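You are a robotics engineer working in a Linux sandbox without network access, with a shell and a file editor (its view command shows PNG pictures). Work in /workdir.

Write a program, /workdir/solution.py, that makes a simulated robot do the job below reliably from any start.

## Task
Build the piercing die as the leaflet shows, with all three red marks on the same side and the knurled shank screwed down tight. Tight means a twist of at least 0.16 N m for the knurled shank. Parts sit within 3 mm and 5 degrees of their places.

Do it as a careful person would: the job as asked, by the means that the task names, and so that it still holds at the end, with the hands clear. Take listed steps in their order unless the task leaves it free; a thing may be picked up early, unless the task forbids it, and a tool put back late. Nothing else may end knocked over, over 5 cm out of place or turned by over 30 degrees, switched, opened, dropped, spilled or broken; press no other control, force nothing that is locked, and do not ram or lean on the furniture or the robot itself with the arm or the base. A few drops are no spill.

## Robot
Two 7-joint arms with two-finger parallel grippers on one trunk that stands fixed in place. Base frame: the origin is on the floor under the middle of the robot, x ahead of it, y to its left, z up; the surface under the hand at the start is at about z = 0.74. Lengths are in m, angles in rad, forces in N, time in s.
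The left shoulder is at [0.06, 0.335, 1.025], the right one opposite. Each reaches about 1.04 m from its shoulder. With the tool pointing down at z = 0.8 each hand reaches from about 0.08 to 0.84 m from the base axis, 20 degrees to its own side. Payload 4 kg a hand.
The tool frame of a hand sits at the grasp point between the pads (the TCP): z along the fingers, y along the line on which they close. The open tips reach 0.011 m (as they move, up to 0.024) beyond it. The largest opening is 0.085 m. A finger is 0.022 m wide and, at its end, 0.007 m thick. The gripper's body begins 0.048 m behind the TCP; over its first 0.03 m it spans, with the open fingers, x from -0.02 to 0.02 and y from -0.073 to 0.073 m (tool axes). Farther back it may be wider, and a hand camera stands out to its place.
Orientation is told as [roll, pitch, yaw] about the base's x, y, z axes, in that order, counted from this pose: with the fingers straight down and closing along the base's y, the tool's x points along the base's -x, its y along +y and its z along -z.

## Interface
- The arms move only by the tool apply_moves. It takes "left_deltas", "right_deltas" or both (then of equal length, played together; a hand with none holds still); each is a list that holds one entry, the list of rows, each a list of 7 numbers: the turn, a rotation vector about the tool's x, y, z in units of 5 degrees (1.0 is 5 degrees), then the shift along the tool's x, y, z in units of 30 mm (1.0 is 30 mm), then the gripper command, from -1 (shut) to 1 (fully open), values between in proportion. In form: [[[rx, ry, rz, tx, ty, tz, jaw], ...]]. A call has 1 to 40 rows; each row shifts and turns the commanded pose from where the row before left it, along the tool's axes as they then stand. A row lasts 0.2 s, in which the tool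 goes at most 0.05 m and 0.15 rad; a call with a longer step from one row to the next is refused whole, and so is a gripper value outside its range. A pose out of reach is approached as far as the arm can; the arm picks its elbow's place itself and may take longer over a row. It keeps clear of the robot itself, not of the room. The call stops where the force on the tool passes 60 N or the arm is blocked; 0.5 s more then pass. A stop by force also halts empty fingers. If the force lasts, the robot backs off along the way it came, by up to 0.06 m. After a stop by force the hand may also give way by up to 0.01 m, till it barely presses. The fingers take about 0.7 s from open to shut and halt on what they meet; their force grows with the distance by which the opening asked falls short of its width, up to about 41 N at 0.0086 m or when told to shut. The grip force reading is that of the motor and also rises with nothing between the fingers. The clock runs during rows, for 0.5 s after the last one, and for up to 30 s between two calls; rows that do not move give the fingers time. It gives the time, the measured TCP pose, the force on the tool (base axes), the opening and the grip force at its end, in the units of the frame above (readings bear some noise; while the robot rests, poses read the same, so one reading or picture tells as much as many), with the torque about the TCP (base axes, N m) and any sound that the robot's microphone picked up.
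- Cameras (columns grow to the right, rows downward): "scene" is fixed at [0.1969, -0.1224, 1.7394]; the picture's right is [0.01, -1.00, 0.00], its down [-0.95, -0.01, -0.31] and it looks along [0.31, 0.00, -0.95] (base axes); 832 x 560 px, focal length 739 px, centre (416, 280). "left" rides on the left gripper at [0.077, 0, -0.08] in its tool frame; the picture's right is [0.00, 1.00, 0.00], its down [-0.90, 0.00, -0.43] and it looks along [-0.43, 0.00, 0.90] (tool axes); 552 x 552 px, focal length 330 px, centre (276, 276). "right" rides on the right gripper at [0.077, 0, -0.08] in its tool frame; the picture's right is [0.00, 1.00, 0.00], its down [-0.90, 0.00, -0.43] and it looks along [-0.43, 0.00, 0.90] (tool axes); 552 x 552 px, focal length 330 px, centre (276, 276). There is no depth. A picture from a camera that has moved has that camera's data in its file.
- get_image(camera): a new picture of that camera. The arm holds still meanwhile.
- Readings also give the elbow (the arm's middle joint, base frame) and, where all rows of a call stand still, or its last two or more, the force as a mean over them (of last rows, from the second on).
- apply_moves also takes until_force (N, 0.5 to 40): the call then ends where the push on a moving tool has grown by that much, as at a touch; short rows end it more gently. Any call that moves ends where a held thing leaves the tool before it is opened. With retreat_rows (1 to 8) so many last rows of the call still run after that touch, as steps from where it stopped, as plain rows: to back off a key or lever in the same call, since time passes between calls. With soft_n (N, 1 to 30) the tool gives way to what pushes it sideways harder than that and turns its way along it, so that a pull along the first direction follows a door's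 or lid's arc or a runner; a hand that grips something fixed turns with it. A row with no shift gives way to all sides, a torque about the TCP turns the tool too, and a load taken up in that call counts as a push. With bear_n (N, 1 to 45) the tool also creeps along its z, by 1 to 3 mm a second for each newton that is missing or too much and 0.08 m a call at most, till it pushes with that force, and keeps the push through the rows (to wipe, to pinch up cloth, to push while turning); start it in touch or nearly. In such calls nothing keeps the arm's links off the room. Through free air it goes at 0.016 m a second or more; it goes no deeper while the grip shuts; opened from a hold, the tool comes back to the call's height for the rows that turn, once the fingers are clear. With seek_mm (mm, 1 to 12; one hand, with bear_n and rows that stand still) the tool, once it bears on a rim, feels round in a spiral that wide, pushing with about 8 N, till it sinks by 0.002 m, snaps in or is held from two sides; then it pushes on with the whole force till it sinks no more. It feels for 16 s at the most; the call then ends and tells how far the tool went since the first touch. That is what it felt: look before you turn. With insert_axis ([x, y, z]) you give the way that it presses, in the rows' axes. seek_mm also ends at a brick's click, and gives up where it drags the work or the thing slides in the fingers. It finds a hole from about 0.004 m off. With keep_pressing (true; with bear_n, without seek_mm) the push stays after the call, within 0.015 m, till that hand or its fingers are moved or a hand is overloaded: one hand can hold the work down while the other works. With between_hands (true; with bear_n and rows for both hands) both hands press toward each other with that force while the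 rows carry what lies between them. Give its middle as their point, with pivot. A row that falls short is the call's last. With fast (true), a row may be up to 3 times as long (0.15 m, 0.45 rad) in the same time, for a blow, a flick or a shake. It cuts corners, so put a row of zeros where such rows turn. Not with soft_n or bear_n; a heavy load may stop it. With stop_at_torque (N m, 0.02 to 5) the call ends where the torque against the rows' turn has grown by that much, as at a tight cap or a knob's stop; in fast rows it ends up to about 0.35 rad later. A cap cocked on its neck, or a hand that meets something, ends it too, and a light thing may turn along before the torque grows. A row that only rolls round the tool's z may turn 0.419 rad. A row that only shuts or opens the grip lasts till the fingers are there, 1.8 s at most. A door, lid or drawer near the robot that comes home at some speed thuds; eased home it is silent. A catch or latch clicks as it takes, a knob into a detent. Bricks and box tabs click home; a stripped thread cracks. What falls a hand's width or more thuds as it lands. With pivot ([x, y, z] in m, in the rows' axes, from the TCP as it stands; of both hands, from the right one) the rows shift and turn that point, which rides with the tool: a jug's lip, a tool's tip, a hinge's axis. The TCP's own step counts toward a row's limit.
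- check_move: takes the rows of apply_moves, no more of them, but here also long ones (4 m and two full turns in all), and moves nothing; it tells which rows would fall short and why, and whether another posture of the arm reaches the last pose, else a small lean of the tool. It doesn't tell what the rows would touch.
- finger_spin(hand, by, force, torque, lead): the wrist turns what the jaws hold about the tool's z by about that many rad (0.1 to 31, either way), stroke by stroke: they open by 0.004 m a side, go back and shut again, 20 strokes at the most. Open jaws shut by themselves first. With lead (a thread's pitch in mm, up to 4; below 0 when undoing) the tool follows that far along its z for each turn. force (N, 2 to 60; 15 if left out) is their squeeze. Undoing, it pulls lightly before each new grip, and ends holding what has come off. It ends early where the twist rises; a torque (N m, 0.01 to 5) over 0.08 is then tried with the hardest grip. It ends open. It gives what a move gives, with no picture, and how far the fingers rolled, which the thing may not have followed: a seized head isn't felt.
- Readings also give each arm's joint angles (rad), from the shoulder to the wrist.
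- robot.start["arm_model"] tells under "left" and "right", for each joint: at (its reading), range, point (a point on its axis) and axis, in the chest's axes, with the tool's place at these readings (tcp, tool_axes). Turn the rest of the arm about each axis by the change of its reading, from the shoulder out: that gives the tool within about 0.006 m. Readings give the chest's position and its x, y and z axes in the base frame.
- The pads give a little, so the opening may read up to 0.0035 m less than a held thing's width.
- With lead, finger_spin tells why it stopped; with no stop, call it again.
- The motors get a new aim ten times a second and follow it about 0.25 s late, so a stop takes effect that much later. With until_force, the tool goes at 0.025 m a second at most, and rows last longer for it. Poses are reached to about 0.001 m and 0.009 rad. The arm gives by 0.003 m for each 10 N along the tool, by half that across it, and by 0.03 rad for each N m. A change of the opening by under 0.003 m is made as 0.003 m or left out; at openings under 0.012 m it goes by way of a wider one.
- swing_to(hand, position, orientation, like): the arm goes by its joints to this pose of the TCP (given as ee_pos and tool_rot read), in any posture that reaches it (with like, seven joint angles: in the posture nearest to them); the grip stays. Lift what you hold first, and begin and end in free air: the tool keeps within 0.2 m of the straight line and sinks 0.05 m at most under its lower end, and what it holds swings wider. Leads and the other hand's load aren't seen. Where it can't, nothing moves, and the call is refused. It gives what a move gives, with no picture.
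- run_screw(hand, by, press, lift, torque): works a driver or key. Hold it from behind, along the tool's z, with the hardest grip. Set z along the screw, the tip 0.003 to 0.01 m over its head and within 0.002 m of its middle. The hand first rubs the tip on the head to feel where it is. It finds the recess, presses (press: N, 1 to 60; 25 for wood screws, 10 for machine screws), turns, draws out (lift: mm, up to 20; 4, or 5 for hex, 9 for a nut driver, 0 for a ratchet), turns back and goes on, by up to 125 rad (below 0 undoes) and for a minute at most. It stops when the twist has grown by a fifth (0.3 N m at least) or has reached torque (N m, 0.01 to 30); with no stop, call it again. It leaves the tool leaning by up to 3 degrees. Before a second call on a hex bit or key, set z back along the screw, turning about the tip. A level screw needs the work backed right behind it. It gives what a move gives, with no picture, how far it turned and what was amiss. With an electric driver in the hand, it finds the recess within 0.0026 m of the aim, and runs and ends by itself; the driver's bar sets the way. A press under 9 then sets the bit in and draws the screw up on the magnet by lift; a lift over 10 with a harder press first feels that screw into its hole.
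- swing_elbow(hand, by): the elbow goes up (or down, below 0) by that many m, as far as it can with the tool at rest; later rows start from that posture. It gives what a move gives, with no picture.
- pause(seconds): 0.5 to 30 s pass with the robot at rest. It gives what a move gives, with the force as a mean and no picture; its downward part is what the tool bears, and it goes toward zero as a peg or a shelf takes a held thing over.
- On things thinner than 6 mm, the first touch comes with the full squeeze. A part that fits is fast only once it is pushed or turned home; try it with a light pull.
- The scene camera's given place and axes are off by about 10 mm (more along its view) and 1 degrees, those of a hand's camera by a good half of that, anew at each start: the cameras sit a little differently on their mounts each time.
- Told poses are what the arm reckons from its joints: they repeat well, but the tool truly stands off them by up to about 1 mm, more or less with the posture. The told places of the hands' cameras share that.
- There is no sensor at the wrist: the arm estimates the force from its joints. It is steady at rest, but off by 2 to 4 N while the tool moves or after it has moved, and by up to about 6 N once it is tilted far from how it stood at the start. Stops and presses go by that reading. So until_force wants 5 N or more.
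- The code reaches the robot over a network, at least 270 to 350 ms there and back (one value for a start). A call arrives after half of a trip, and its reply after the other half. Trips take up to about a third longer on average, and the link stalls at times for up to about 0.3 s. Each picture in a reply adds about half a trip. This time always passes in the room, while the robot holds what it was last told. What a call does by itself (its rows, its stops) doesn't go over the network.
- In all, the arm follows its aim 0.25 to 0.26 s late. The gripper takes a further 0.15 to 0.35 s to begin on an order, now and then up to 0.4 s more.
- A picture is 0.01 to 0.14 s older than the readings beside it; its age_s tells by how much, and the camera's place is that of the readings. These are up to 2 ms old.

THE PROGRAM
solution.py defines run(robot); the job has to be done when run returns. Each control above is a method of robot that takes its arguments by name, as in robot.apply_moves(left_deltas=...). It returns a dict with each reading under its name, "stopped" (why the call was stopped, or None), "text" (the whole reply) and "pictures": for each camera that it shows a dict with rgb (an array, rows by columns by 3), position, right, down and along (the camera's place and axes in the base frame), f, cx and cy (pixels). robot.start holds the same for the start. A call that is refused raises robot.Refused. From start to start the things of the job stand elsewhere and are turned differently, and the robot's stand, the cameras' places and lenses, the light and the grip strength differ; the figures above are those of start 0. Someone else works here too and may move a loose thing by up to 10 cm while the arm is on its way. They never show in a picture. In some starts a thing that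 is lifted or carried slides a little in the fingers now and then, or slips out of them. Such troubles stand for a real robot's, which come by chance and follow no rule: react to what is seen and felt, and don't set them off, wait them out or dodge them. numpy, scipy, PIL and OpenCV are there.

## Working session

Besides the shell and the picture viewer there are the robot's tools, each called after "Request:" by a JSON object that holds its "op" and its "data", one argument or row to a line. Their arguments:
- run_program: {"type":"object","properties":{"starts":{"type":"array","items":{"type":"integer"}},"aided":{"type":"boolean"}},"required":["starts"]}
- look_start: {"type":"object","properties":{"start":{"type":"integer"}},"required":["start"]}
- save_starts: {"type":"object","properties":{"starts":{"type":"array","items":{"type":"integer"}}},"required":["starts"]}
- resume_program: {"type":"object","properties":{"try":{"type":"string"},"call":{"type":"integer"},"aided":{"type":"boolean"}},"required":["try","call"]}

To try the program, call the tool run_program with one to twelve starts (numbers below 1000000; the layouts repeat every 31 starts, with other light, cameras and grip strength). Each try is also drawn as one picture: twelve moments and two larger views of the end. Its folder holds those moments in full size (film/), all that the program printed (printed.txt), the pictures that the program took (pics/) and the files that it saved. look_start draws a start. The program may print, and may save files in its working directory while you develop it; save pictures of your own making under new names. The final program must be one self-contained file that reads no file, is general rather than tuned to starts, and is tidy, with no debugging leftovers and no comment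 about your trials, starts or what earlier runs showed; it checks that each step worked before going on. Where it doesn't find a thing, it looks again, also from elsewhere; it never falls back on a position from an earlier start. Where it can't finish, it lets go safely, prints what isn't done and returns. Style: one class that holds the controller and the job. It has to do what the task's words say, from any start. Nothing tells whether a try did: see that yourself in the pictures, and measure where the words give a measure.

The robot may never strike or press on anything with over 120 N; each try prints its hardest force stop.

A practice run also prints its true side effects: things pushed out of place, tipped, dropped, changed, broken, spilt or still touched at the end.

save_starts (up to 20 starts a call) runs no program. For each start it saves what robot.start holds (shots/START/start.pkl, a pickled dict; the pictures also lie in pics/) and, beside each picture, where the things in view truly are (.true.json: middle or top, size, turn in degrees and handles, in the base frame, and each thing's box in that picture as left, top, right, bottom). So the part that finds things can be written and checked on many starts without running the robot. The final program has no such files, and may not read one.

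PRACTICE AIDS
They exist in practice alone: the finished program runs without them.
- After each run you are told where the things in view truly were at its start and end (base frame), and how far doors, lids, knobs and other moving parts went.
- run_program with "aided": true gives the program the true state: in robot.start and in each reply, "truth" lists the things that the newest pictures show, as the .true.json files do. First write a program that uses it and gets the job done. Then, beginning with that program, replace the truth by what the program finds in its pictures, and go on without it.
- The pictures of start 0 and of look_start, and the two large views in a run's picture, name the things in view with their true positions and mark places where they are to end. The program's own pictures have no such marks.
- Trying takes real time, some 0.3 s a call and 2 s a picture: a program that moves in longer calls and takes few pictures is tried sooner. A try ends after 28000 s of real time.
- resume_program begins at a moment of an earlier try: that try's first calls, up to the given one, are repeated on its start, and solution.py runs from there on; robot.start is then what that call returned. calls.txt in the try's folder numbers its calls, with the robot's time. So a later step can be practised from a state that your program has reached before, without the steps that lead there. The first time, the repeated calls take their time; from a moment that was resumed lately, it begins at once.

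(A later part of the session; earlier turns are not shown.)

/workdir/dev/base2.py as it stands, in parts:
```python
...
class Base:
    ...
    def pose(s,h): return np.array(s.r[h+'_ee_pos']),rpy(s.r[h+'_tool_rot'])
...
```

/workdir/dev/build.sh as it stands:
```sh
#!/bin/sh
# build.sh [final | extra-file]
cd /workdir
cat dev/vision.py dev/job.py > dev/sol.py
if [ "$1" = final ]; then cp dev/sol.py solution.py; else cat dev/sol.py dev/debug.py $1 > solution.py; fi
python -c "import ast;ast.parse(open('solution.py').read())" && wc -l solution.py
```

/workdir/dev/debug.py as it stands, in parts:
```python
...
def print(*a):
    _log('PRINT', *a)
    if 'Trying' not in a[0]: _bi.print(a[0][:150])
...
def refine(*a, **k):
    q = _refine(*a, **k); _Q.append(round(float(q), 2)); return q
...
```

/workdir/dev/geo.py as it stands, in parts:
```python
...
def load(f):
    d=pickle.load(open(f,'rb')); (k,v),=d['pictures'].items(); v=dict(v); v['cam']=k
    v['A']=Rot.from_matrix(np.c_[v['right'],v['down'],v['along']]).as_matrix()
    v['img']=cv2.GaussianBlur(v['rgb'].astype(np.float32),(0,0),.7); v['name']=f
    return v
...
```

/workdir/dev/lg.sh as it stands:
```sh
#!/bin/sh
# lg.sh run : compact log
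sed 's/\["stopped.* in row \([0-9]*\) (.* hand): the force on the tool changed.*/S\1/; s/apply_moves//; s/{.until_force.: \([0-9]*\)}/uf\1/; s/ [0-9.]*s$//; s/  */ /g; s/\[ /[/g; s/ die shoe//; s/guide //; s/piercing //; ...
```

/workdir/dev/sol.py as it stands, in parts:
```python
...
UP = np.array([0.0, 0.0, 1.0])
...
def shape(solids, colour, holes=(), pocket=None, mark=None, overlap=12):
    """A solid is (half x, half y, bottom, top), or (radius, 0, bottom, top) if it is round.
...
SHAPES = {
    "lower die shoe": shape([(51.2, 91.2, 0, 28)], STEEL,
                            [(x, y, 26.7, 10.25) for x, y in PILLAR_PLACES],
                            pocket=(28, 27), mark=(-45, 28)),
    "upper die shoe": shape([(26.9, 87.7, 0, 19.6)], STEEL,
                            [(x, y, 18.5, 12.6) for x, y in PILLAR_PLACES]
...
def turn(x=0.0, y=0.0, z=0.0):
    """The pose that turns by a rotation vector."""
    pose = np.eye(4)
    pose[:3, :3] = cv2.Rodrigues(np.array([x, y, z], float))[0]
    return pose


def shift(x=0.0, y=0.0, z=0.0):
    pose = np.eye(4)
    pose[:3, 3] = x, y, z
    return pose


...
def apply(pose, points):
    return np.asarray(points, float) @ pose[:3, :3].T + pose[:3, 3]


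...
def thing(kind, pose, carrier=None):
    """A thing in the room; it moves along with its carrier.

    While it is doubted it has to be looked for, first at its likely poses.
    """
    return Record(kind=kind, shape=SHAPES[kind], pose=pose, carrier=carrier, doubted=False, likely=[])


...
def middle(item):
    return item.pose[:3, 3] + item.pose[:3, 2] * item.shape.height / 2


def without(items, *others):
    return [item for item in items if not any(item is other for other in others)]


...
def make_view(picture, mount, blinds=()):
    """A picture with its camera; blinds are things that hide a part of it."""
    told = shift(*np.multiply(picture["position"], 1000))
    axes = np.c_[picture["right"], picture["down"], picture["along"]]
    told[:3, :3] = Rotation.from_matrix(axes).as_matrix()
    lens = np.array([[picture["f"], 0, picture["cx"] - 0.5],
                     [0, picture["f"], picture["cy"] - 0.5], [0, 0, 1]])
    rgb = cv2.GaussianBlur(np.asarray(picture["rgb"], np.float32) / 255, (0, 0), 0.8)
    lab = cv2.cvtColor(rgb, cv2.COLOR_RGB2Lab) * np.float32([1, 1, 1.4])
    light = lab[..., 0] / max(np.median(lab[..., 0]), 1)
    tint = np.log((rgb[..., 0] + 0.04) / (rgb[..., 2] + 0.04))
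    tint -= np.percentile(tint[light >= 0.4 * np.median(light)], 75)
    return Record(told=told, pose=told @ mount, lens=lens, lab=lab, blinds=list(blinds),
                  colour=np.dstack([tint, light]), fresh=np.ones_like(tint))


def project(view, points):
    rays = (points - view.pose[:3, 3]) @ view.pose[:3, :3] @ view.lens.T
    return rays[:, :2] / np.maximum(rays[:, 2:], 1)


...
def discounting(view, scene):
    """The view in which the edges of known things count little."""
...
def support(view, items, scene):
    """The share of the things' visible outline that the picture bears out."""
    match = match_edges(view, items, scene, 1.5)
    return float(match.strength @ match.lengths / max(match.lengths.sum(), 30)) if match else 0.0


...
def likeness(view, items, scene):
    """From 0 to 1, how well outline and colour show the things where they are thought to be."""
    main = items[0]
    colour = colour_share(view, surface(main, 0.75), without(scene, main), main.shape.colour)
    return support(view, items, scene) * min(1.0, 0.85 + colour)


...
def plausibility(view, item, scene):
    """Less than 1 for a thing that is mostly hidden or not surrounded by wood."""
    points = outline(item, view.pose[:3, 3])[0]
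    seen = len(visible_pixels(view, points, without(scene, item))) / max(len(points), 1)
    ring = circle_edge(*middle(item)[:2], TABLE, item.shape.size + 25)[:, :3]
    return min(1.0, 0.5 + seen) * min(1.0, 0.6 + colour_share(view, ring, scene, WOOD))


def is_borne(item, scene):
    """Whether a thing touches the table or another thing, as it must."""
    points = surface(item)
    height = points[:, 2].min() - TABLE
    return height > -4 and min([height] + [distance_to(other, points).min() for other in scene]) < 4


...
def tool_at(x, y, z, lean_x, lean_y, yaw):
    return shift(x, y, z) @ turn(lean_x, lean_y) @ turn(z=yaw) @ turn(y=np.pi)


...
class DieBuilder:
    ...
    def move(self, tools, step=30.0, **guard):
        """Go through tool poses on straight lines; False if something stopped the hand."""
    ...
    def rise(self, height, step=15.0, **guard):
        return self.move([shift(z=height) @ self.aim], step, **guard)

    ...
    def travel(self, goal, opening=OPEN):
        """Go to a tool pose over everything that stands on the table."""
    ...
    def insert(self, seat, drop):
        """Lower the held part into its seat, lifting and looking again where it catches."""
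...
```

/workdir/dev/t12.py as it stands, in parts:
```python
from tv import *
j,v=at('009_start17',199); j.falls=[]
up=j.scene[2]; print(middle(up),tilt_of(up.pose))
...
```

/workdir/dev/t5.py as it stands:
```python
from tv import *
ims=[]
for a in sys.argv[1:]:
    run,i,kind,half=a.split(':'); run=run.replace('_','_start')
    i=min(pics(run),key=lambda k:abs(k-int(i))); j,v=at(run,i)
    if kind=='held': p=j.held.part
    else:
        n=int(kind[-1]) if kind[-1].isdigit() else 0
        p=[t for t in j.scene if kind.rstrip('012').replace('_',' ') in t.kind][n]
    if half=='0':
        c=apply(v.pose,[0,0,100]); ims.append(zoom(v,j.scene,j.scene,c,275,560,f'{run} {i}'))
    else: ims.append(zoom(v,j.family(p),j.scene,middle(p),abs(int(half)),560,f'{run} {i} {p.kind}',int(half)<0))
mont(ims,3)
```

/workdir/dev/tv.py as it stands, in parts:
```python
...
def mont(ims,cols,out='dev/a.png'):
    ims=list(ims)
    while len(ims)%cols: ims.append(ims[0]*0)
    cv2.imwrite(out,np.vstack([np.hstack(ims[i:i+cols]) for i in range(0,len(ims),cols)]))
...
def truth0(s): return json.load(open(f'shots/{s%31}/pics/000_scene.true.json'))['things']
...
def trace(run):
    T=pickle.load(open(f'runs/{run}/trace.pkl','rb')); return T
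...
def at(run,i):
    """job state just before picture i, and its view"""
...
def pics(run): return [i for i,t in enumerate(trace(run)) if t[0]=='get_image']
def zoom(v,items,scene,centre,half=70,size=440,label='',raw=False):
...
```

View /workdir/dev/a.png

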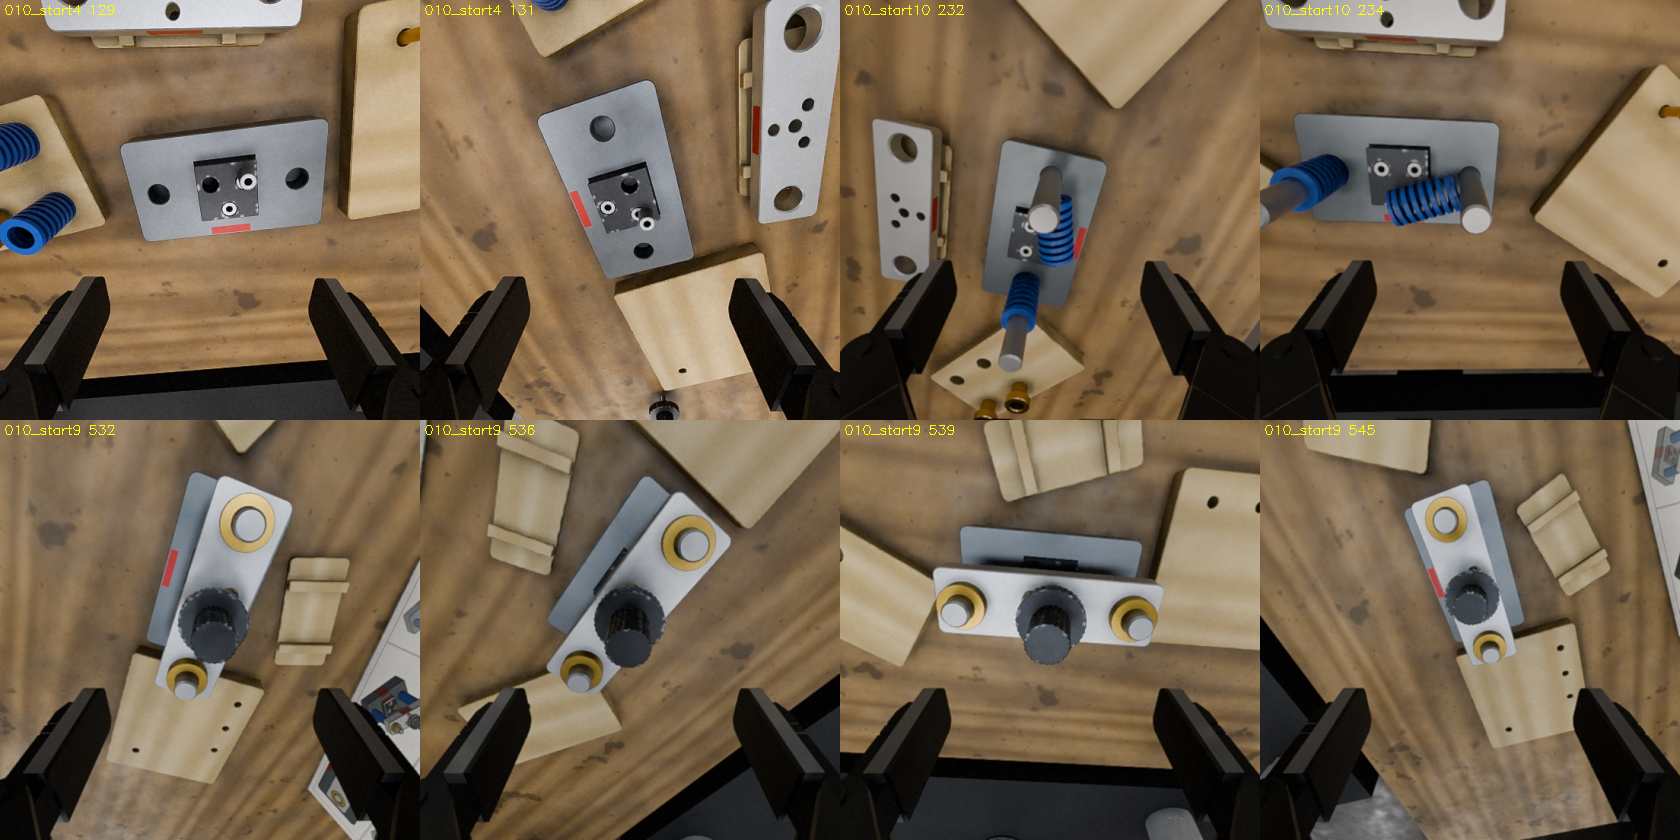

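```bash
cd /workdir && cat > dev/t13.py <<'E'
from tv import *
# score terms at the true pose
IM=[]
for a in sys.argv[1:]:
    run,I,kind,c,tilt=a.split(':'); run=run.replace('_','_start'); P=pics(run); c=np.array(eval(c),float)
    jv=[at(run,min(P,key=lambda k:abs(k-int(i)))) for i in I.split(',')]; j=jv[0][0]; V=[x[1] for x in jv]
    p=[t for t in j.scene if kind in t.kind and t.doubted][0]; S=without(j.scene,p); best=[]
    for yaw in np.arange(0,6.28,.2) if float(tilt) else [0]:
        p.pose=shift(*c)@turn(z=yaw)@turn(y=np.radians(float(tilt)))@shift(z=-p.shape.height/2)
        best.append((refine(V,[p],j.scene,(2,2,2,.05,.05,.1)),p.pose))
    q,p.pose=max(best,key=lambda b:b[0]); print(a,'%.2f'%q,np.round(middle(p)-c,1),'borne',is_borne(p,S))
    for v in V:
        d=discounting(v,S); print('   sup %.2f disc %.2f like %.2f plaus %.2f'%(support(v,[p],j.scene),support(d,[p],j.scene),likeness(d,[p],j.scene),plausibility(v,p,j.scene)))
        IM.append(zoom(v,[p],j.scene,middle(p),int(1.5*p.shape.size*330/norm(middle(p)-v.pose[:3,3]))+12,400,a))
mont(IM,4)
E
python dev/t13.py 010_4:129,131:insert:545,-66,792:0 010_10:232,234:spring:566,-26,798:89 010_9:543,545:shank:531,-51,875:5 010_2:80,82:insert:534,-205,747:90;  W=150 dev/lg.sh 010_start2 | grep -A75 "DROP insert" | head -75 | grep -v "track insert False.*t0.0" | cut -c1-140 | head -48
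```

```text
010_4:129,131:insert:545,-66,792:0 0.87 [1.9 0.6 0.1] borne True
   sup 0.87 disc 0.45 like 0.45 plaus 1.00
   sup 0.89 disc 0.62 like 0.62 plaus 1.00
010_10:232,234:spring:566,-26,798:89 0.82 [-0.7  0.1 -0.2] borne True
   sup 0.89 disc 0.83 like 0.83 plaus 1.00
   sup 0.82 disc 0.70 like 0.70 plaus 1.00
010_9:543,545:shank:531,-51,875:5 0.90 [-0.6  0.8  0.6] borne True
   sup 0.94 disc 0.79 like 0.79 plaus 1.00
   sup 0.90 disc 0.74 like 0.74 plaus 1.00
010_2:80,82:insert:534,-205,747:90 0.68 [ 0.  -0.  -0.6] borne True
   sup 0.68 disc 0.68 like 0.68 plaus 1.00
   sup 0.68 disc 0.65 like 0.65 plaus 1.00
73  DROP insert 9 15
74  PRINT Trying again: the insert slipped out of the fingers.
80   track insert False [453.3 -355.7 770.6] t90.0 y87.8 ERR [-74.7 -36.7 -3.4] t0 y15.0 q [0.08, 0.12]
81   spot insert False [547.5 -188.6 780. ] t27.6 y89.6 ERR [13.5 16.4 33. ] t90 y260.0 q [0.66]
88   track insert False [453.3 -355.7 770.6] t90.0 y87.8 ERR [-74.7 -36.7 -3.4] t0 y15.0 q [0.0, 0.0]
89   spot insert True [534.9 -204.9 746.6] t90.0 y-106.3 ERR [0.9 0.1 -0.4] t90 y260.0 q [0.86]
90   track punch True [562. -259.3 770. ] t0.0 y15.2 ERR [0. 0.7 0. ] t0 y15.0 q [0.9]
91   plan insert None q []
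92   plan insert None q []
93   plan == insert t274 right cost 1.51 grip 0.36 w13/33 | lean 0 roll 1.0 str 495 bend 0.7 | lean 0 roll 1.0 str 495 bend 0.7 q []
94   plan insert None q []
95   plan == insert t274 right cost 1.07 grip 0.36 w13/33 | lean 0 roll 1.0 str 495 bend 0.7 | lean 0 roll -0.6 str 472 bend 0.6 q []
97 @96  track insert True [535. -205.5 746.6] t90.0 y-105.9 ERR [1. -0.5 -0.4] t90 y260.0 q [0.86]
98   #97 t285 uf10 right [0.5348, -0.2057, 0.7689] F [-0.2, -2.9, 0.1] w 0.0332 
99   #101 t294 uf6 right [0.4405, -0.0599, 0.7695] F [-1.5, -2.3, 2.8] w 0.0136 
105   track insert False [453.3 -355.7 770.6] t90.0 y87.8 ERR [-74.7 -36.7 -3.4] t0 y15.0 q [0.0, 0.0]
106   track insert False [535. -205.5 746.6] t90.0 y-105.9 ERR [7. 113.5 -27.4] t0 y15.0 q [0.0, 0.0]
107   spot insert True [440.7 -58.8 746.6] t90.0 y-1.6 ERR [-0.3 1.2 -0.4] t90 y180.0 q [0.77]
108   check left hand would fall short: row 8, 9, 10, 11, 12 (row 8: the arm would meet the other arm; short by 0.004 m and 0.105 rad; no cl
109   plan == insert t305 left cost 6.20 grip 1.03 w13/33 | lean 50 roll 1.2 str 411 bend 0.8 | lean 40 roll -2.1 str 522 bend 0.6 q []
111 @112  track insert False [440.7 -58.8 746.6] t90.0 y-1.6 ERR [-0.3 1.2 -0.4] t90 y180.0 q [0.54, 0.56]
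112  PRINT Trying again: the insert is not where it was.
118   track insert False [453.3 -355.7 770.6] t90.0 y87.8 ERR [-74.7 -36.7 -3.4] t0 y15.0 q [0.0, 0.0]
119   track insert False [535. -205.5 746.6] t90.0 y-105.9 ERR [7. 113.5 -27.4] t0 y15.0 q [0.0, 0.0]
120   spot insert True [440.8 -59.7 746.6] t90.0 y0.5 ERR [-0.2 0.3 -0.4] t90 y180.0 q [0.76]
121   plan == insert t332 left cost 6.11 grip 1.03 w13/33 | lean 50 roll 1.3 str 420 bend 0.8 | lean 40 roll -2.1 str 522 bend 0.6 q []
123 @120  track insert False [440.8 -59.7 746.6] t90.0 y0.5 ERR [-0.2 0.3 -0.4] t90 y180.0 q [0.56, 0.53]
124  PRINT Trying again: the insert is not where it was.
130   track insert False [453.3 -355.7 770.6] t90.0 y87.8 ERR [-74.7 -36.7 -3.4] t0 y15.0 q [0.0, 0.0]
131   track insert False [535. -205.5 746.6] t90.0 y-105.9 ERR [7. 113.5 -27.4] t0 y15.0 q [0.0, 0.0]
132   spot insert True [441.2 -59.9 746.6] t90.0 y179.7 ERR [0.2 0.1 -0.4] t90 y180.0 q [0.78]
133   plan == insert t353 left cost 6.11 grip 1.03 w13/33 | lean 50 roll 1.3 str 417 bend 0.8 | lean 40 roll -2.1 str 522 bend 0.6 q []
135 @128  track insert False [441.2 -59.9 746.6] t90.0 y179.7 ERR [0.2 0.1 -0.4] t90 y180.0 q [0.57, 0.55]
136  PRINT Trying again: the insert is not where it was.
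142   track insert False [453.3 -355.7 770.6] t90.0 y87.8 ERR [-74.7 -36.7 -3.4] t0 y15.0 q [0.0, 0.0]
143   track insert False [535. -205.5 746.6] t90.0 y-105.9 ERR [7. 113.5 -27.4] t0 y15.0 q [0.0, 0.0]
144   spot insert True [441. -60. 746.6] t90.0 y-179.6 ERR [0. 0. -0.4] t90 y180.0 q [0.79]
145   plan == insert t372 left cost 6.11 grip 1.03 w13/33 | lean 50 roll 1.3 str 421 bend 0.8 | lean 40 roll -2.1 str 522 bend 0.6 q []
147 @136  track insert False [441. -60. 746.6] t90.0 y-179.6 ERR [0. 0. -0.4] t90 y180.0 q [0.65, 0.59]
148  PRINT Trying again: the insert is not where it was.
154   track insert False [453.3 -355.7 770.6] t90.0 y87.8 ERR [-74.7 -36.7 -3.4] t0 y15.0 q [0.0, 0.0]
155   track insert False [535. -205.5 746.6] t90.0 y-105.9 ERR [7. 113.5 -27.4] t0 y15.0 q [0.0, 0.0]
156   spot insert True [440.8 -59.7 746.6] t90.0 y0.9 ERR [-0.2 0.3 -0.4] t90 y180.0 q [0.76]
157   plan == insert t392 left cost 6.11 grip 1.03 w13/33 | lean 50 roll 1.3 str 422 bend 0.8 | lean 40 roll -2.1 str 522 bend 0.6 q []
159 @144  track insert True [440.5 -60. 746.6] t90.0 y0.6 ERR [-0.5 0. -0.4] t90 y180.0 q [0.7]
160   #145 t405 uf10 left [0.4218, -0.06, 0.7648] F [-1.2, -2.0, 2.0] w 0.0341 
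162 @149  measure_held None foot moved [2.3 -0. -2.1] turned [-0. 15.7 0. ] ERR [0.1 -0.4 -0.9] t1 y61.0 q [0.62, 'max', 0.87, 36]
163   track lower True [582.9 -100.6 754. ] t0.0 y1.3 ERR [2.9 -0.6 0. ] t0 y0.0 q [0.83]
```

View /workdir/dev/a.png

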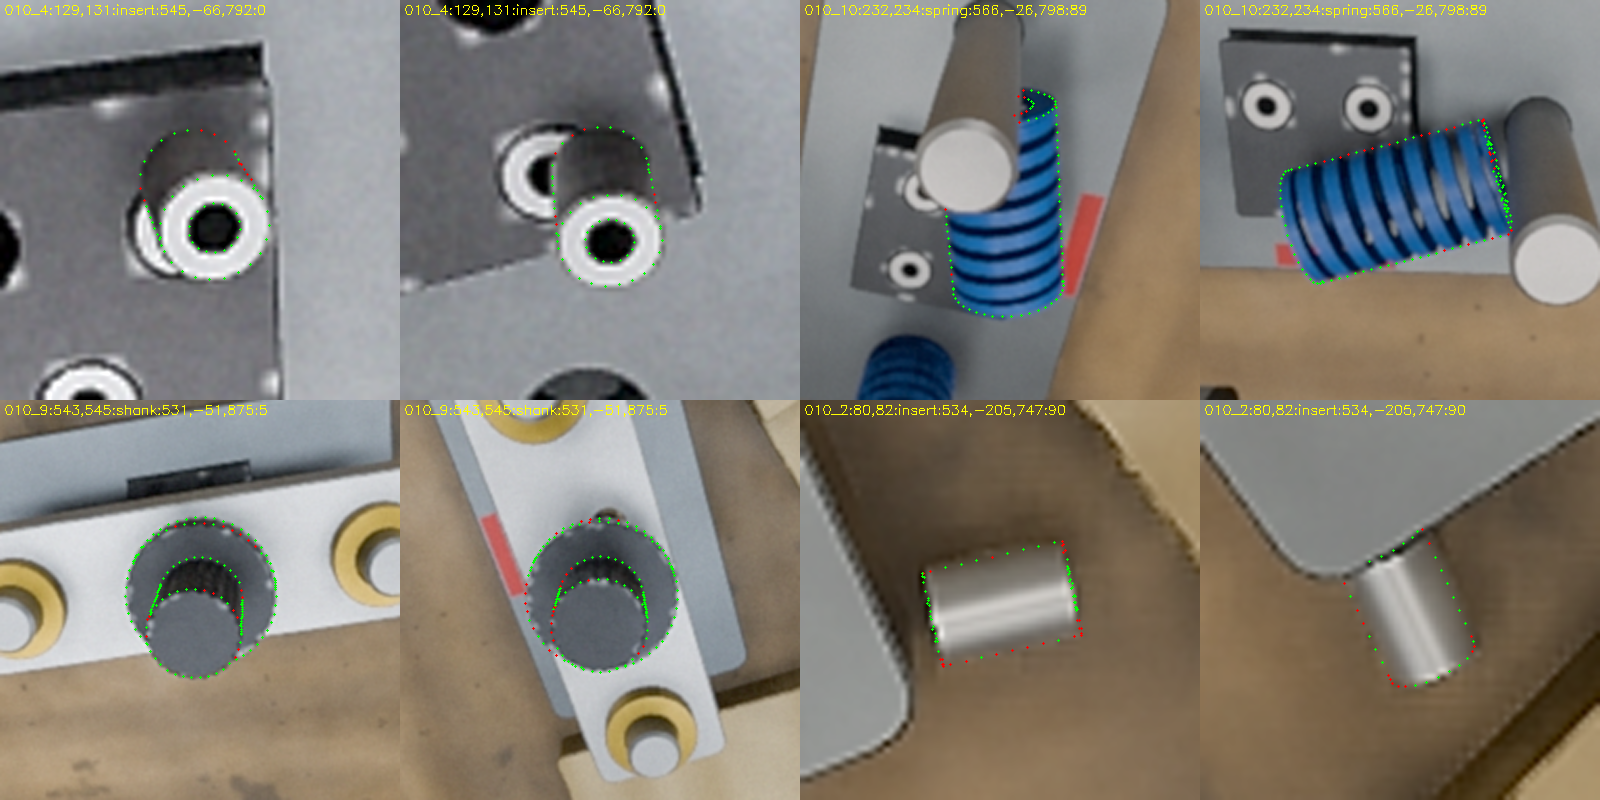

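```bash
cd /workdir && W=130 dev/lg.sh 010_start2 | awk '$1>=162 && $1<=235' | grep -v "track lower" | head -24; echo; W=130 dev/lg.sh 010_start5 | grep -B60 -m1 "does not go" | grep -v "track lower" | head -16; python dev/t5.py 010_2:149:held:70 010_2:149:held:0 010_9:526:held:130
```

```text
162 @149  measure_held None foot moved [2.3 -0. -2.1] turned [-0. 15.7 0. ] ERR [0.1 -0.4 -0.9] t1 y61.0 q [0.62, 'max', 0.87, 36]
164   track block True [582.8 -100.4 771.9] t0.0 y0.5 ERR [2.8 -0.4 -0.1] t0 y0.0 q [0.82]
166 @151  measure_held None foot moved [0. 0. -0.] turned [-0. 0. -0.] ERR [-0. -0.2 -0.2] t15 y60.0 q [0.88, 'max', 0.9, 36]
168   track block True [588. -99.7 771.9] t0.0 y0.5 ERR [8. 0.3 -0.1] t0 y0.0 q [0.81]
169   #152 t421 uf8 left [0.5488, -0.1003, 0.8058] F [-2.1, -1.0, 3.4] w 0.0136 S7
170   #153 t423 uf20 left [0.5493, -0.1003, 0.8054] F [-4.2, 1.7, 18.4] w 0.0136 
172 @155  measure_held None foot moved [0. -0. 0.] turned [-0. -0. 0.] ERR [0.5 -0.5 -0.5] t12 y60.0 q [0.98]
174   track block True [583.1 -98.8 771.9] t0.0 y0.0 ERR [3.1 1.2 -0.1] t0 y0.0 q [0.94]
176 @157  measure_held None foot moved [0. -0. 0.] turned [0. -0. -0.] ERR [0.5 -0.8 -0.5] t14 y60.0 q [0.92]
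178   track block True [587.5 -100.3 771.9] t0.0 y-0.4 ERR [7.5 -0.3 -0.1] t0 y0.0 q [0.82]
179   #158 t429 uf8 left [0.548, -0.1001, 0.8052] F [-0.4, -1.6, 3.2] w 0.0136 S7
180   #159 t431 uf20 left [0.5481, -0.1002, 0.8051] F [-3.9, 2.3, 18.6] w 0.0136 
182 @161  measure_held None foot moved [0. 0. 0.] turned [0. -0. 0.] ERR [-0.2 0.3 -0.6] t12 y60.0 q [0.9]
184   track block True [587.7 -102. 771.9] t0.0 y-0.6 ERR [7.7 -2. -0.1] t0 y0.0 q [0.93]
186 @163  measure_held None foot moved [-0. 0. -0.] turned [0. 0. 0.] ERR [0.1 -0.6 -1. ] t14 y60.0 q [0.84, 'max', 0.87, 36]
188   track block True [593.2 -101.5 771.9] t0.0 y-0.5 ERR [13.2 -1.5 -0.1] t0 y0.0 q [0.8]
189   #164 t438 uf8 left [0.556, -0.1017, 0.8058] F [0.1, -2.0, 3.8] w 0.0136 S7
190   #165 t440 uf20 left [0.5564, -0.1015, 0.8053] F [-2.2, 0.3, 18.9] w 0.0136 
192 @167  measure_held None foot moved [-0. 0. -0.] turned [-0. 0. 0.] ERR [0.3 -0.3 -1.2] t10 y60.0 q [0.83, 'max', 1.0, 36]
194   track block True [592.6 -102.6 771.9] t0.0 y-0.5 ERR [12.6 -2.6 -0.1] t0 y0.0 q [0.83]
196 @169  measure_held None foot moved [-0. 0. 0.] turned [-0. -0. -0.] ERR [1.2 -1. -0.9] t11 y60.0 q [0.93]
198   track block True [590.4 -102. 771.9] t0.0 y-0.2 ERR [10.4 -2. -0.1] t0 y0.0 q [0.8]
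199   #170 t446 uf8 left [0.5494, -0.1022, 0.8052] F [0.2, -1.8, 4.1] w 0.0136 S7
200   #171 t448 uf20 left [0.5505, -0.1019, 0.8043] F [-2.5, -0.4, 17.6] w 0.0136 

103   #113 t306 uf10 right [0.6444, -0.2449, 0.77] F [-0.4, 1.0, 3.0] w 0.0331 
104   #117 t315 uf6 right [0.4362, -0.1, 0.7705] F [-2.5, -1.0, 5.1] w 0.0137 
107 @124  track insert False [587.7 -84.3 772. ] t0.0 y-0.2 ERR [146.7 10.7 25. ] t90 y0.0 q [0.0, 0.0]
108   track insert False [587.6 -113.7 772. ] t0.0 y-0.2 ERR [146.6 -18.7 25. ] t90 y0.0 q [0.0, 0.0]
109   track insert False [562.2 -98.9 772. ] t0.0 y-0.2 ERR [121.2 -3.9 25. ] t90 y0.0 q [0.0, 0.0]
110   track insert False [663.9 -292.6 774. ] t0.0 y18.4 ERR [-15.1 46.4 0. ] t0 y18.0 q [0.0, 0.0]
111   track insert False [646.4 -248. 746.6] t90.0 y-60.4 ERR [-32.6 91. -27.4] t0 y18.0 q [0.0, 0.0]
112   spot insert True [439.9 -93.6 746.6] t90.0 y-0.6 ERR [-1.1 1.4 -0.4] t90 y0.0 q [0.82]
113   check left hand would fall short: row 8, 9, 10, 11, 12 (row 8: the arm would meet the other arm; short by 0.005 m and 0.122 
114   plan == insert t326 left cost 6.26 grip 1.03 w13/33 | lean 50 roll 1.3 str 448 bend 0.8 | lean 40 roll -2.2 str 519 bend 0.6
116 @128  track insert True [440.6 -94.6 746.6] t90.0 y-0.4 ERR [-0.4 0.4 -0.4] t90 y0.0 q [0.75]
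117   #129 t345 uf10 left [0.4215, -0.0954, 0.7648] F [-0.2, -0.5, 1.5] w 0.0328 
119 @133  measure_held None foot moved [0. 0. -0.] turned [-0. -0. -0.] ERR [0.1 0.2 0.8] t179 y128.0 q [0.77, 'max', 0.81, 36]
121   track block True [582. -99.6 771.9] t0.0 y0.2 ERR [2. 0.4 -0.1] t0 y0.0 q [0.83]
122   #134 t358 uf8 left [0.5458, -0.0999, 0.811] F [-1.2, -0.2, 1.6] w 0.014 S6
123   #135 t359 uf20 left [0.5461, -0.1002, 0.8113] F [-6.5, 3.4, 16.1] w 0.014 
```

View /workdir/dev/a.png

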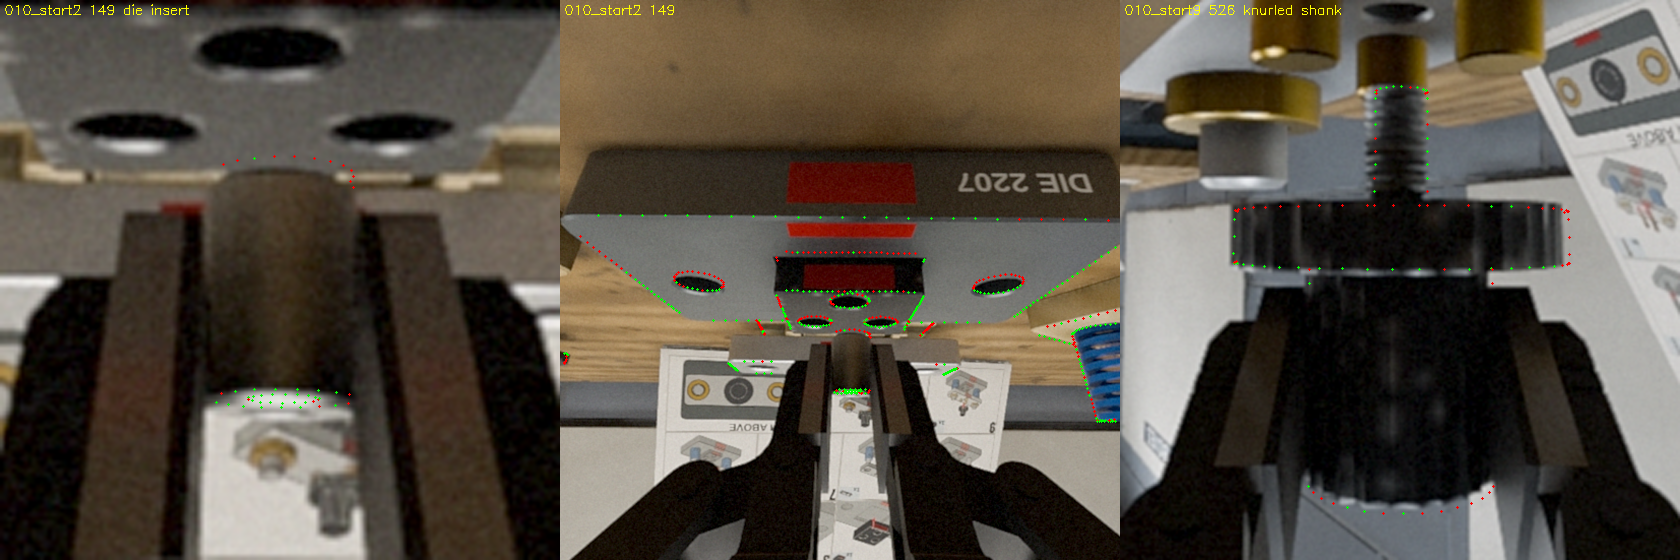

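```bash
cd /workdir && W=200 dev/lg.sh 010_start5 | grep -A400 "DROP pillar" | grep -v "track pillar False.*t0.0\|plan pillar None\|spot pillar True\|check" | cut -c1-175 | awk 'NR<9 || /SHOVE|#/' | head -30; W=150 dev/lg.sh 010_start7 | grep "SHOVE\|uf1[05]" | tail -16 | head -9; python dev/t5.py 010_5:440:pillar:0 010_7:131:insert:0 010_7:77:insert:0
```

```text
306  DROP pillar 3 15
307  PRINT Trying again: the pillar slipped out of the fingers.
313   spot pillar False [611.2 115.7 780. ] t0.3 y161.2 ERR [8.2 -83.3 -26. ] t0 y13.0 q [0.19]
321   spot pillar False [807.7 -11.9 798.5] t23.2 y135.9 ERR [-41.3 -200.9 48.5] t90 y265.0 q [0.52]
327   spot pillar False [820.9 -26.9 788.4] t129.5 y-44.6 ERR [-28.1 -215.9 38.4] t90 y265.0 q [0.54]
333   spot pillar False [832.9 -40.6 747.2] t100.7 y-37.1 ERR [-16.1 -229.6 -2.8] t90 y265.0 q [0.58]
339   spot pillar False [813.6 -22.9 783.3] t58.3 y135.3 ERR [-35.4 -211.9 33.3] t90 y265.0 q [0.57]
348   spot shoe rest False [689.5 -74.7 743. ] t0.0 y178.3 ERR [-0.5 47.3 -7. ] t0 y-2.0 q [0.38]
402  SHOVE pillar [886.1 -111.3 749.9] t90.0 y-103.5
403   #368 t1024 uf10 right [0.9149, -0.1465, 0.7702] F [0.7, -0.3, 0.8] w 0.0 
404   #369 t1032 uf15 right [0.8007, -0.0672, 0.7697] F [2.7, 1.8, 0.4] w 0.0 
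420  SHOVE pillar [990.4 -106.4 749.9] t90.0 y91.8
421   #386 t1088 uf10 right [0.9534, -0.048, 0.8057] F [0.5, 0.9, 1.5] w 0.0 S4
449  SHOVE pillar [1013.4 -95.4 749.9] t90.0 y92.9
459  SHOVE pillar [1021.4 -102.6 749.9] t90.0 y93.0
488  SHOVE pillar [1014.1 -95.5 749.9] t90.0 y92.9
498  SHOVE pillar [961.4 -110.5 751.8] t91.0 y-84.0
499   #433 t1306 {} right [0.9977, -0.1683, 0.8557] F [-3.7, 0.7, 3.6] w 0.0095 ['stops so far: 1, the hardest at 66 N', 'stopped in row 15 (right hand): the force on the tool
516  SHOVE pillar [1016.9 -103.4 749.9] t90.0 y91.2
42   #43 t175 uf10 right [0.6393, -0.2097, 0.7922] F [-0.9, 0.0, -0.6] w 0.0742 
53   #56 t198 uf10 right [0.6404, -0.2096, 0.792] F [-2.3, -0.4, -0.1] w 0.0742 
64   #68 t219 uf10 right [0.7071, -0.1978, 0.796] F [-0.9, 0.0, 0.0] w 0.0336 
81  SHOVE insert [696.7 -129. 746.6] t90.0 y-101.1
82   #80 t265 uf10 right [0.6968, -0.1021, 0.7707] F [-1.7, 0.7, -2.5] w 0.0 
83   #81 t267 uf15 right [0.7065, -0.1303, 0.7712] F [-3.3, 2.4, 1.7] w 0.0 
103  SHOVE insert [694.5 -147.3 746.6] t90.0 y-102.3
116  SHOVE insert [694. -147.4 746.6] t90.0 y77.5
129  SHOVE insert [694. -147.4 746.6] t90.0 y77.3
```

View /workdir/dev/a.png

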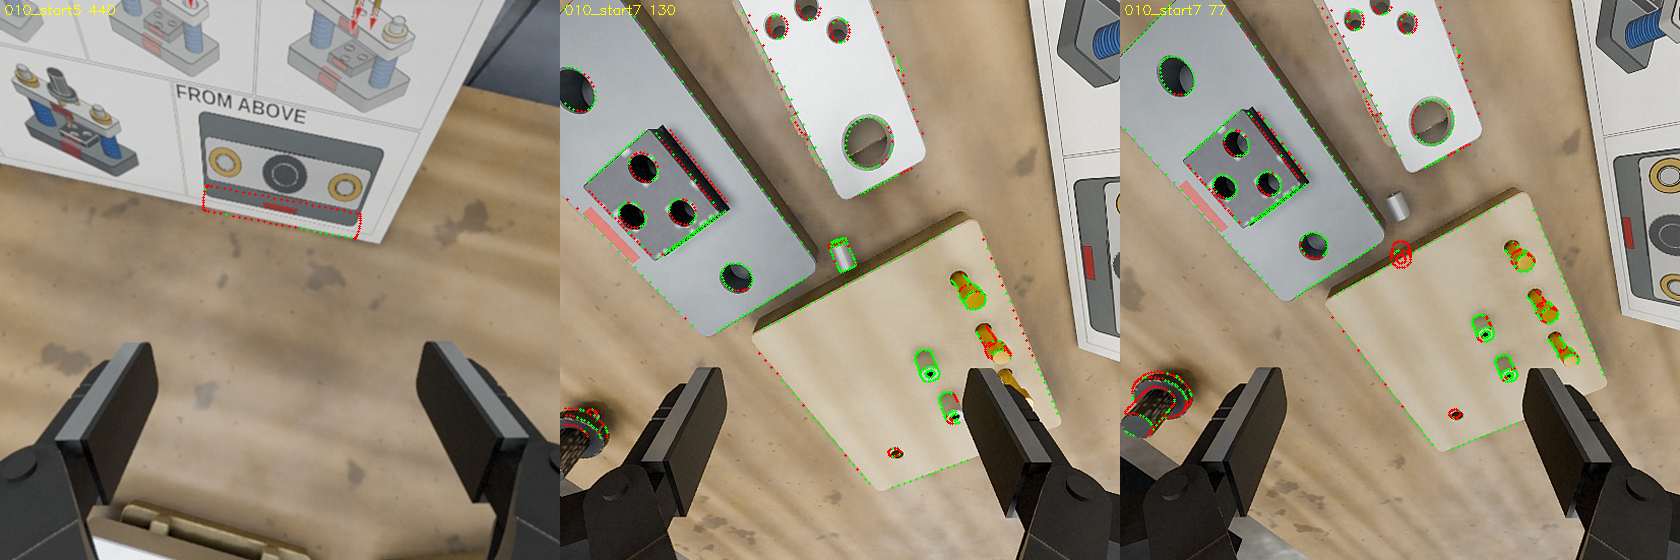

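```bash
cd /workdir && ls shots | wc -l; python - <<'E'
import sys; sys.path.insert(0,'dev')
from tv import *
ims=[]
for s in (0,1,2,3,4,5,6,17,23,25,28,30):
    im=cv2.resize(cv2.imread(f'shots/{s}/pics/000_scene.png'),(416,280),interpolation=cv2.INTER_AREA); cv2.putText(im,str(s),(4,14),0,.5,(0,255,255)); ims.append(im)
mont(ims,4)
print({t['name'] for s in range(31) for t in truth0(s)})
E
```

```text
31
{'upper die shoe', 'lower die shoe', 'die block', 'knurled shank', 'piercing punch', 'guide pillar', 'pillar board', 'die insert', 'guide bush', 'punch board', 'die spring'}
```

View /workdir/dev/a.png

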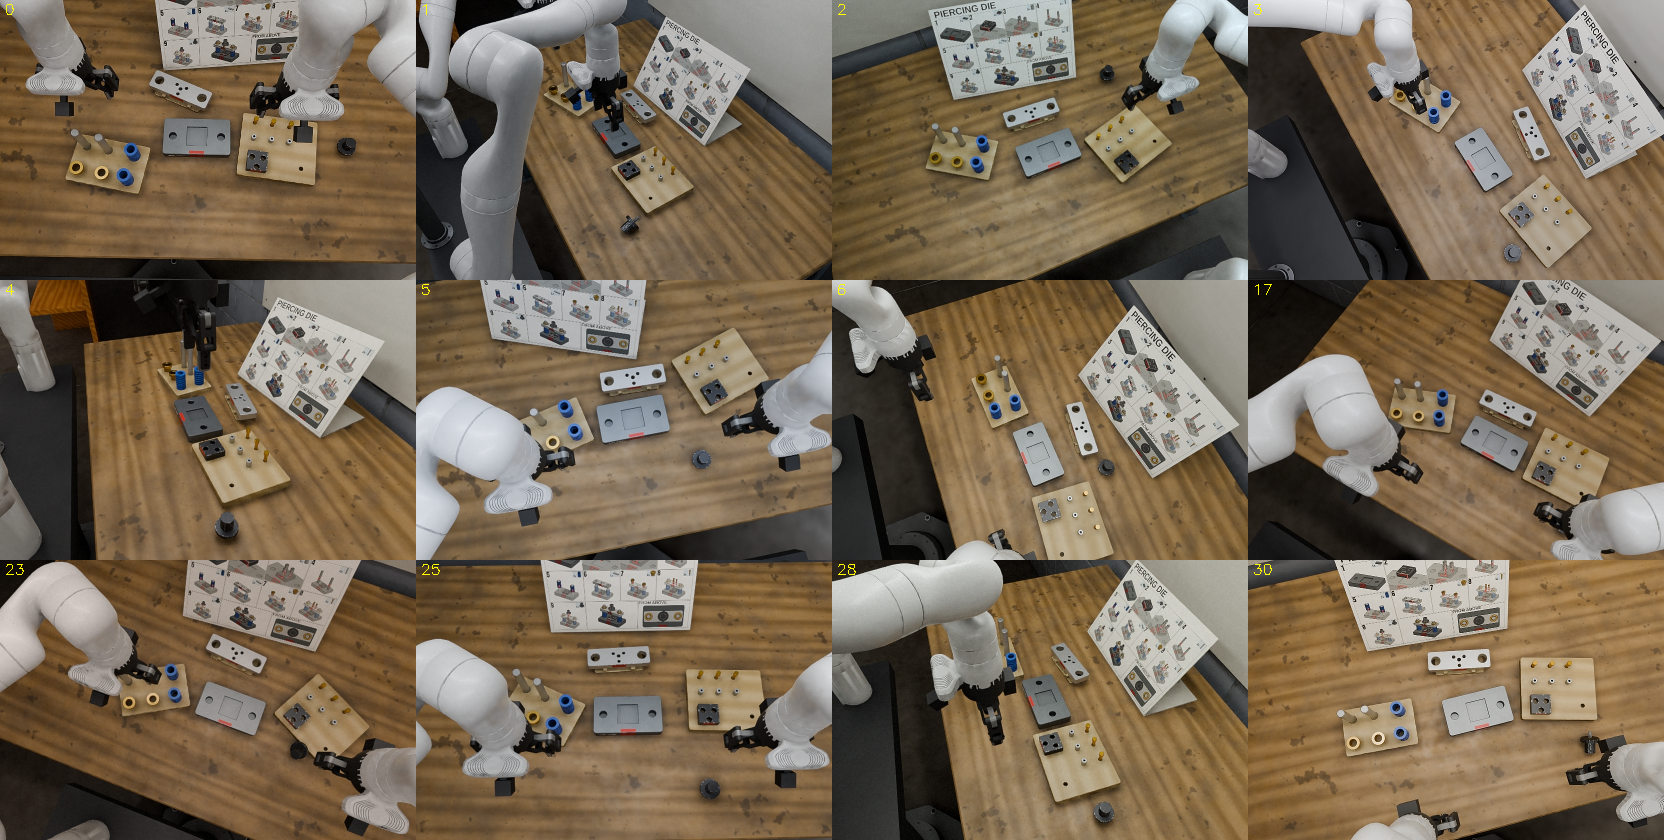

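```bash
cd /workdir && python - <<'E'
import sys; sys.path.insert(0,'dev')
from tv import *
from scipy.optimize import least_squares
C={4:[(472,162),(640,314),(768,124),(558,36)],1:[(436,166),(578,290),(666,132),(498,32)],28:[(512,142),(628,310),(774,160),(620,-4)]}
for s,c in C.items():
    d=pickle.load(open(f'shots/{s}/start.pkl','rb')); v=make_view(d['pictures']['scene'],np.eye(4))
    def f(p):
        x,y,yaw,sl,w,h=p; P=shift(x,y,742)@turn(z=yaw)@turn(y=-sl)
        return (project(v,apply(P,[(0,w/2,0),(0,-w/2,0),(h,-w/2,0),(h,w/2,0)]))-c).ravel()
    r=least_squares(f,[800,0,0,1,400,300]); print(s,np.round(r.x,2),np.round(r.fun),[t['centre'] for t in truth0(s) if 'lower' in t['name']])
E
```

```text
4 [8.1869e+02 1.6690e+01 1.2000e-01 1.0100e+00 4.8258e+02 2.9591e+02] [ 2.  6. -3. -6.  3.  6. -3. -6.] []
1 [8.1344e+02 1.3275e+02 1.3000e-01 1.0900e+00 4.1576e+02 2.9945e+02] [ 0.  3. -1. -3.  1.  3. -0. -3.] []
28 [911.58 151.74  -0.     1.06 416.83 298.55] [ 4. -1. -3.  0.  3. -1. -3.  2.] []
```

```bash
cd /workdir && cat > dev/t14.py <<'E'
from tv import *
# accuracy of die tracking by view elevation and freedom
R=[]
for run in ['009_start1','009_start17','009_start23','010_start2','010_start5','010_start9','010_start10']:
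    T=trace(run)
    for i in pics(run)[20:]:
        st=T[i][3]; cam=T[i][1]['camera']; e=np.multiply(T[i][2]['pictures'][cam]['position'],1e3)
        if norm(e[:2]-st['base'].pose[:2,3])>220 or not (st['held'] or T[i][2].get('x',0)==0 and st['opening']<60): continue
        j,v=at(run,i)
        for it in j.built:
            t=[x for x in v.truth or [] if x['name']==it.kind]
            if it.shape.round or not t: continue
            c=np.multiply(t[0]['centre'],1e3); d=e-middle(it)-UP*it.shape.height/2; el=np.degrees(np.arcsin(d[2]/norm(d))); row=[el,list(SHAPES).index(it.kind)]; p0=it.pose
            for sp in ((3,3,0,0,0,.04),(3,3,.15,0,0,.04),(3,3,1,0,0,.04),(3,3,1,.004,.004,.04)):
                it.pose=shift(*(c-middle(thing(it.kind,p0)))[:2])@p0; q=refine([v],[it],j.scene,sp); row+=[norm((middle(it)-c)[:2]),q]
            it.pose=p0
            if row[3]>.65: R.append(row)
R=np.array(R)
for k in range(3):
  for a,b in ((0,20),(20,35),(35,50),(50,90)):
    r=R[(R[:,0]>=a)&(R[:,0]<b)&(R[:,1]==k)]
    if len(r): print(k,a,len(r),'rms',np.round(np.sqrt((r[:,2::2]**2).mean(0)),2),'max',np.round(r[:,2::2].max(0),1),'q',np.round(r[:,3::2].mean(0),2))
E
python dev/t14.py; cat dev/t7.py
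```

```text
0 0 18 rms [2.74 2.61 2.64 2.32] max [4.  3.5 4.3 3.7] q [0.83 0.88 0.88 0.89]
0 20 13 rms [1.89 1.76 1.46 1.33] max [3.  2.8 2.6 2.3] q [0.9  0.91 0.92 0.93]
0 35 19 rms [1.12 1.09 0.87 0.85] max [2.  2.  1.9 1.9] q [0.92 0.93 0.93 0.93]
0 50 131 rms [0.89 0.89 0.88 0.88] max [2.  2.  1.9 1.9] q [0.96 0.96 0.96 0.96]
1 20 5 rms [1.08 1.01 0.85 0.84] max [1.7 1.5 1.6 1.5] q [0.86 0.86 0.86 0.86]
1 35 2 rms [0.71 0.71 0.64 0.65] max [1.  1.  0.9 0.9] q [0.9  0.9  0.91 0.91]
1 50 39 rms [0.88 0.88 0.85 0.85] max [1.6 1.6 1.5 1.5] q [0.96 0.96 0.96 0.96]
2 0 27 rms [3.68 3.11 1.78 1.73] max [7.5 5.8 3.3 3.3] q [0.87 0.88 0.87 0.87]
2 20 9 rms [1.18 1.14 0.86 0.85] max [2.  2.  1.4 1.4] q [0.87 0.87 0.87 0.87]
2 35 16 rms [0.98 0.98 1.04 1.03] max [1.6 1.6 2.1 2. ] q [0.84 0.84 0.84 0.84]
2 50 98 rms [1.09 1.09 1.12 1.12] max [3.1 3.1 3.1 3.1] q [0.89 0.89 0.89 0.89]
from tv import *
import collections
R=collections.defaultdict(list); rng=np.random.default_rng(1)
for run in sorted(os.path.basename(r) for a in sys.argv[1:] for r in glob.glob(f'runs/{a}*')):
    T=trace(run); last=None
    for i in pics(run):
        h=T[i][3]['held']; first=h and not last; last=h
        if not first: continue
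        j,v=at(run,i); p=j.held.part; p0=p.pose.copy(); o=[]
        C=[t for t in v.truth or [] if t['name']==p.kind]
        t=min(C,key=lambda t:norm(np.multiply(t['centre'],1e3)-middle(p)))
        if not p.shape.round: p0=shift(z=t['centre'][2]*1e3-middle(p)[2])@p0
        frame=j.tool@shift(z=tip_length(j.width)-STEPS[p.kind].overlap/2)
        for sag,sw in [(0,0),(4,0),(0,.07),(rng.uniform(2,8),rng.uniform(-.3,.3))]:
            p.pose=shift(z=sag)@frame@turn(y=sw)@inverse(frame)@p0; b=p.pose; j.measure_held(v)
            e=(p.pose-p0)[:3,3]; o.append('%s%.1f/%.0f/%.0f'%('=' if p.pose is b else '',norm(e[:2]),e[2],np.degrees(norm(p.pose[:3,2]-p0[:3,2]))))
        R[p.kind].append(run[9:]+':'+str(i)+' '+' '.join(o))
for k,r in R.items(): print(k,' | '.join(r))
```

```bash
cd /workdir && tail -3 runs/010_start7/calls.txt; cat > dev/x2.py <<'E'
def _main(j):
    def T(*names):
        r = j.robot.get_image(camera='right')
        _bi.print([(t['name'][-6:], t['centre'], t['yaw']) for t in r['truth'] if any(n in t['name'] for n in names) and (t['tilt'] > 45 or 'insert' not in t['name'])])
    j.scene = [thing('punch board', shift(688, -267, 780))]; j.hand = 'right'
    for name, p, way, f in (('punch board', (660, -267, 764), (0, -30), 15), ('insert', (695, -149, 753), (25, 0), 5), ('lower', (591, -50, 768), (-25, 0), 30)):
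        j.travel(tool_at(p[0], p[1], 900, 0, 0, np.pi), 0.0); T(name)
        j.move([tool_at(p[0] + 3 * (name == 'insert'), p[1], p[2] + 32, 0, 0, np.pi)], step=15)
        j.rise(-20, step=3, until_force=max(f, 6) * .6)
        j.move([j.aim, j.aim, j.aim, shift(*way) @ j.aim], step=2, bear_n=f)
        _bi.print(j.reading['right_ee_pos'], j.reading['right_wrist_force'], j.reading['stopped'])
        j.aims['right'] = j.tool
        j.rise(120); T(name)
E
dev/build.sh dev/x2.py
```

```text
129 557.7 s apply_moves
130 558.0 s get_image
131 579.8 s apply_moves
1612 solution.py
```

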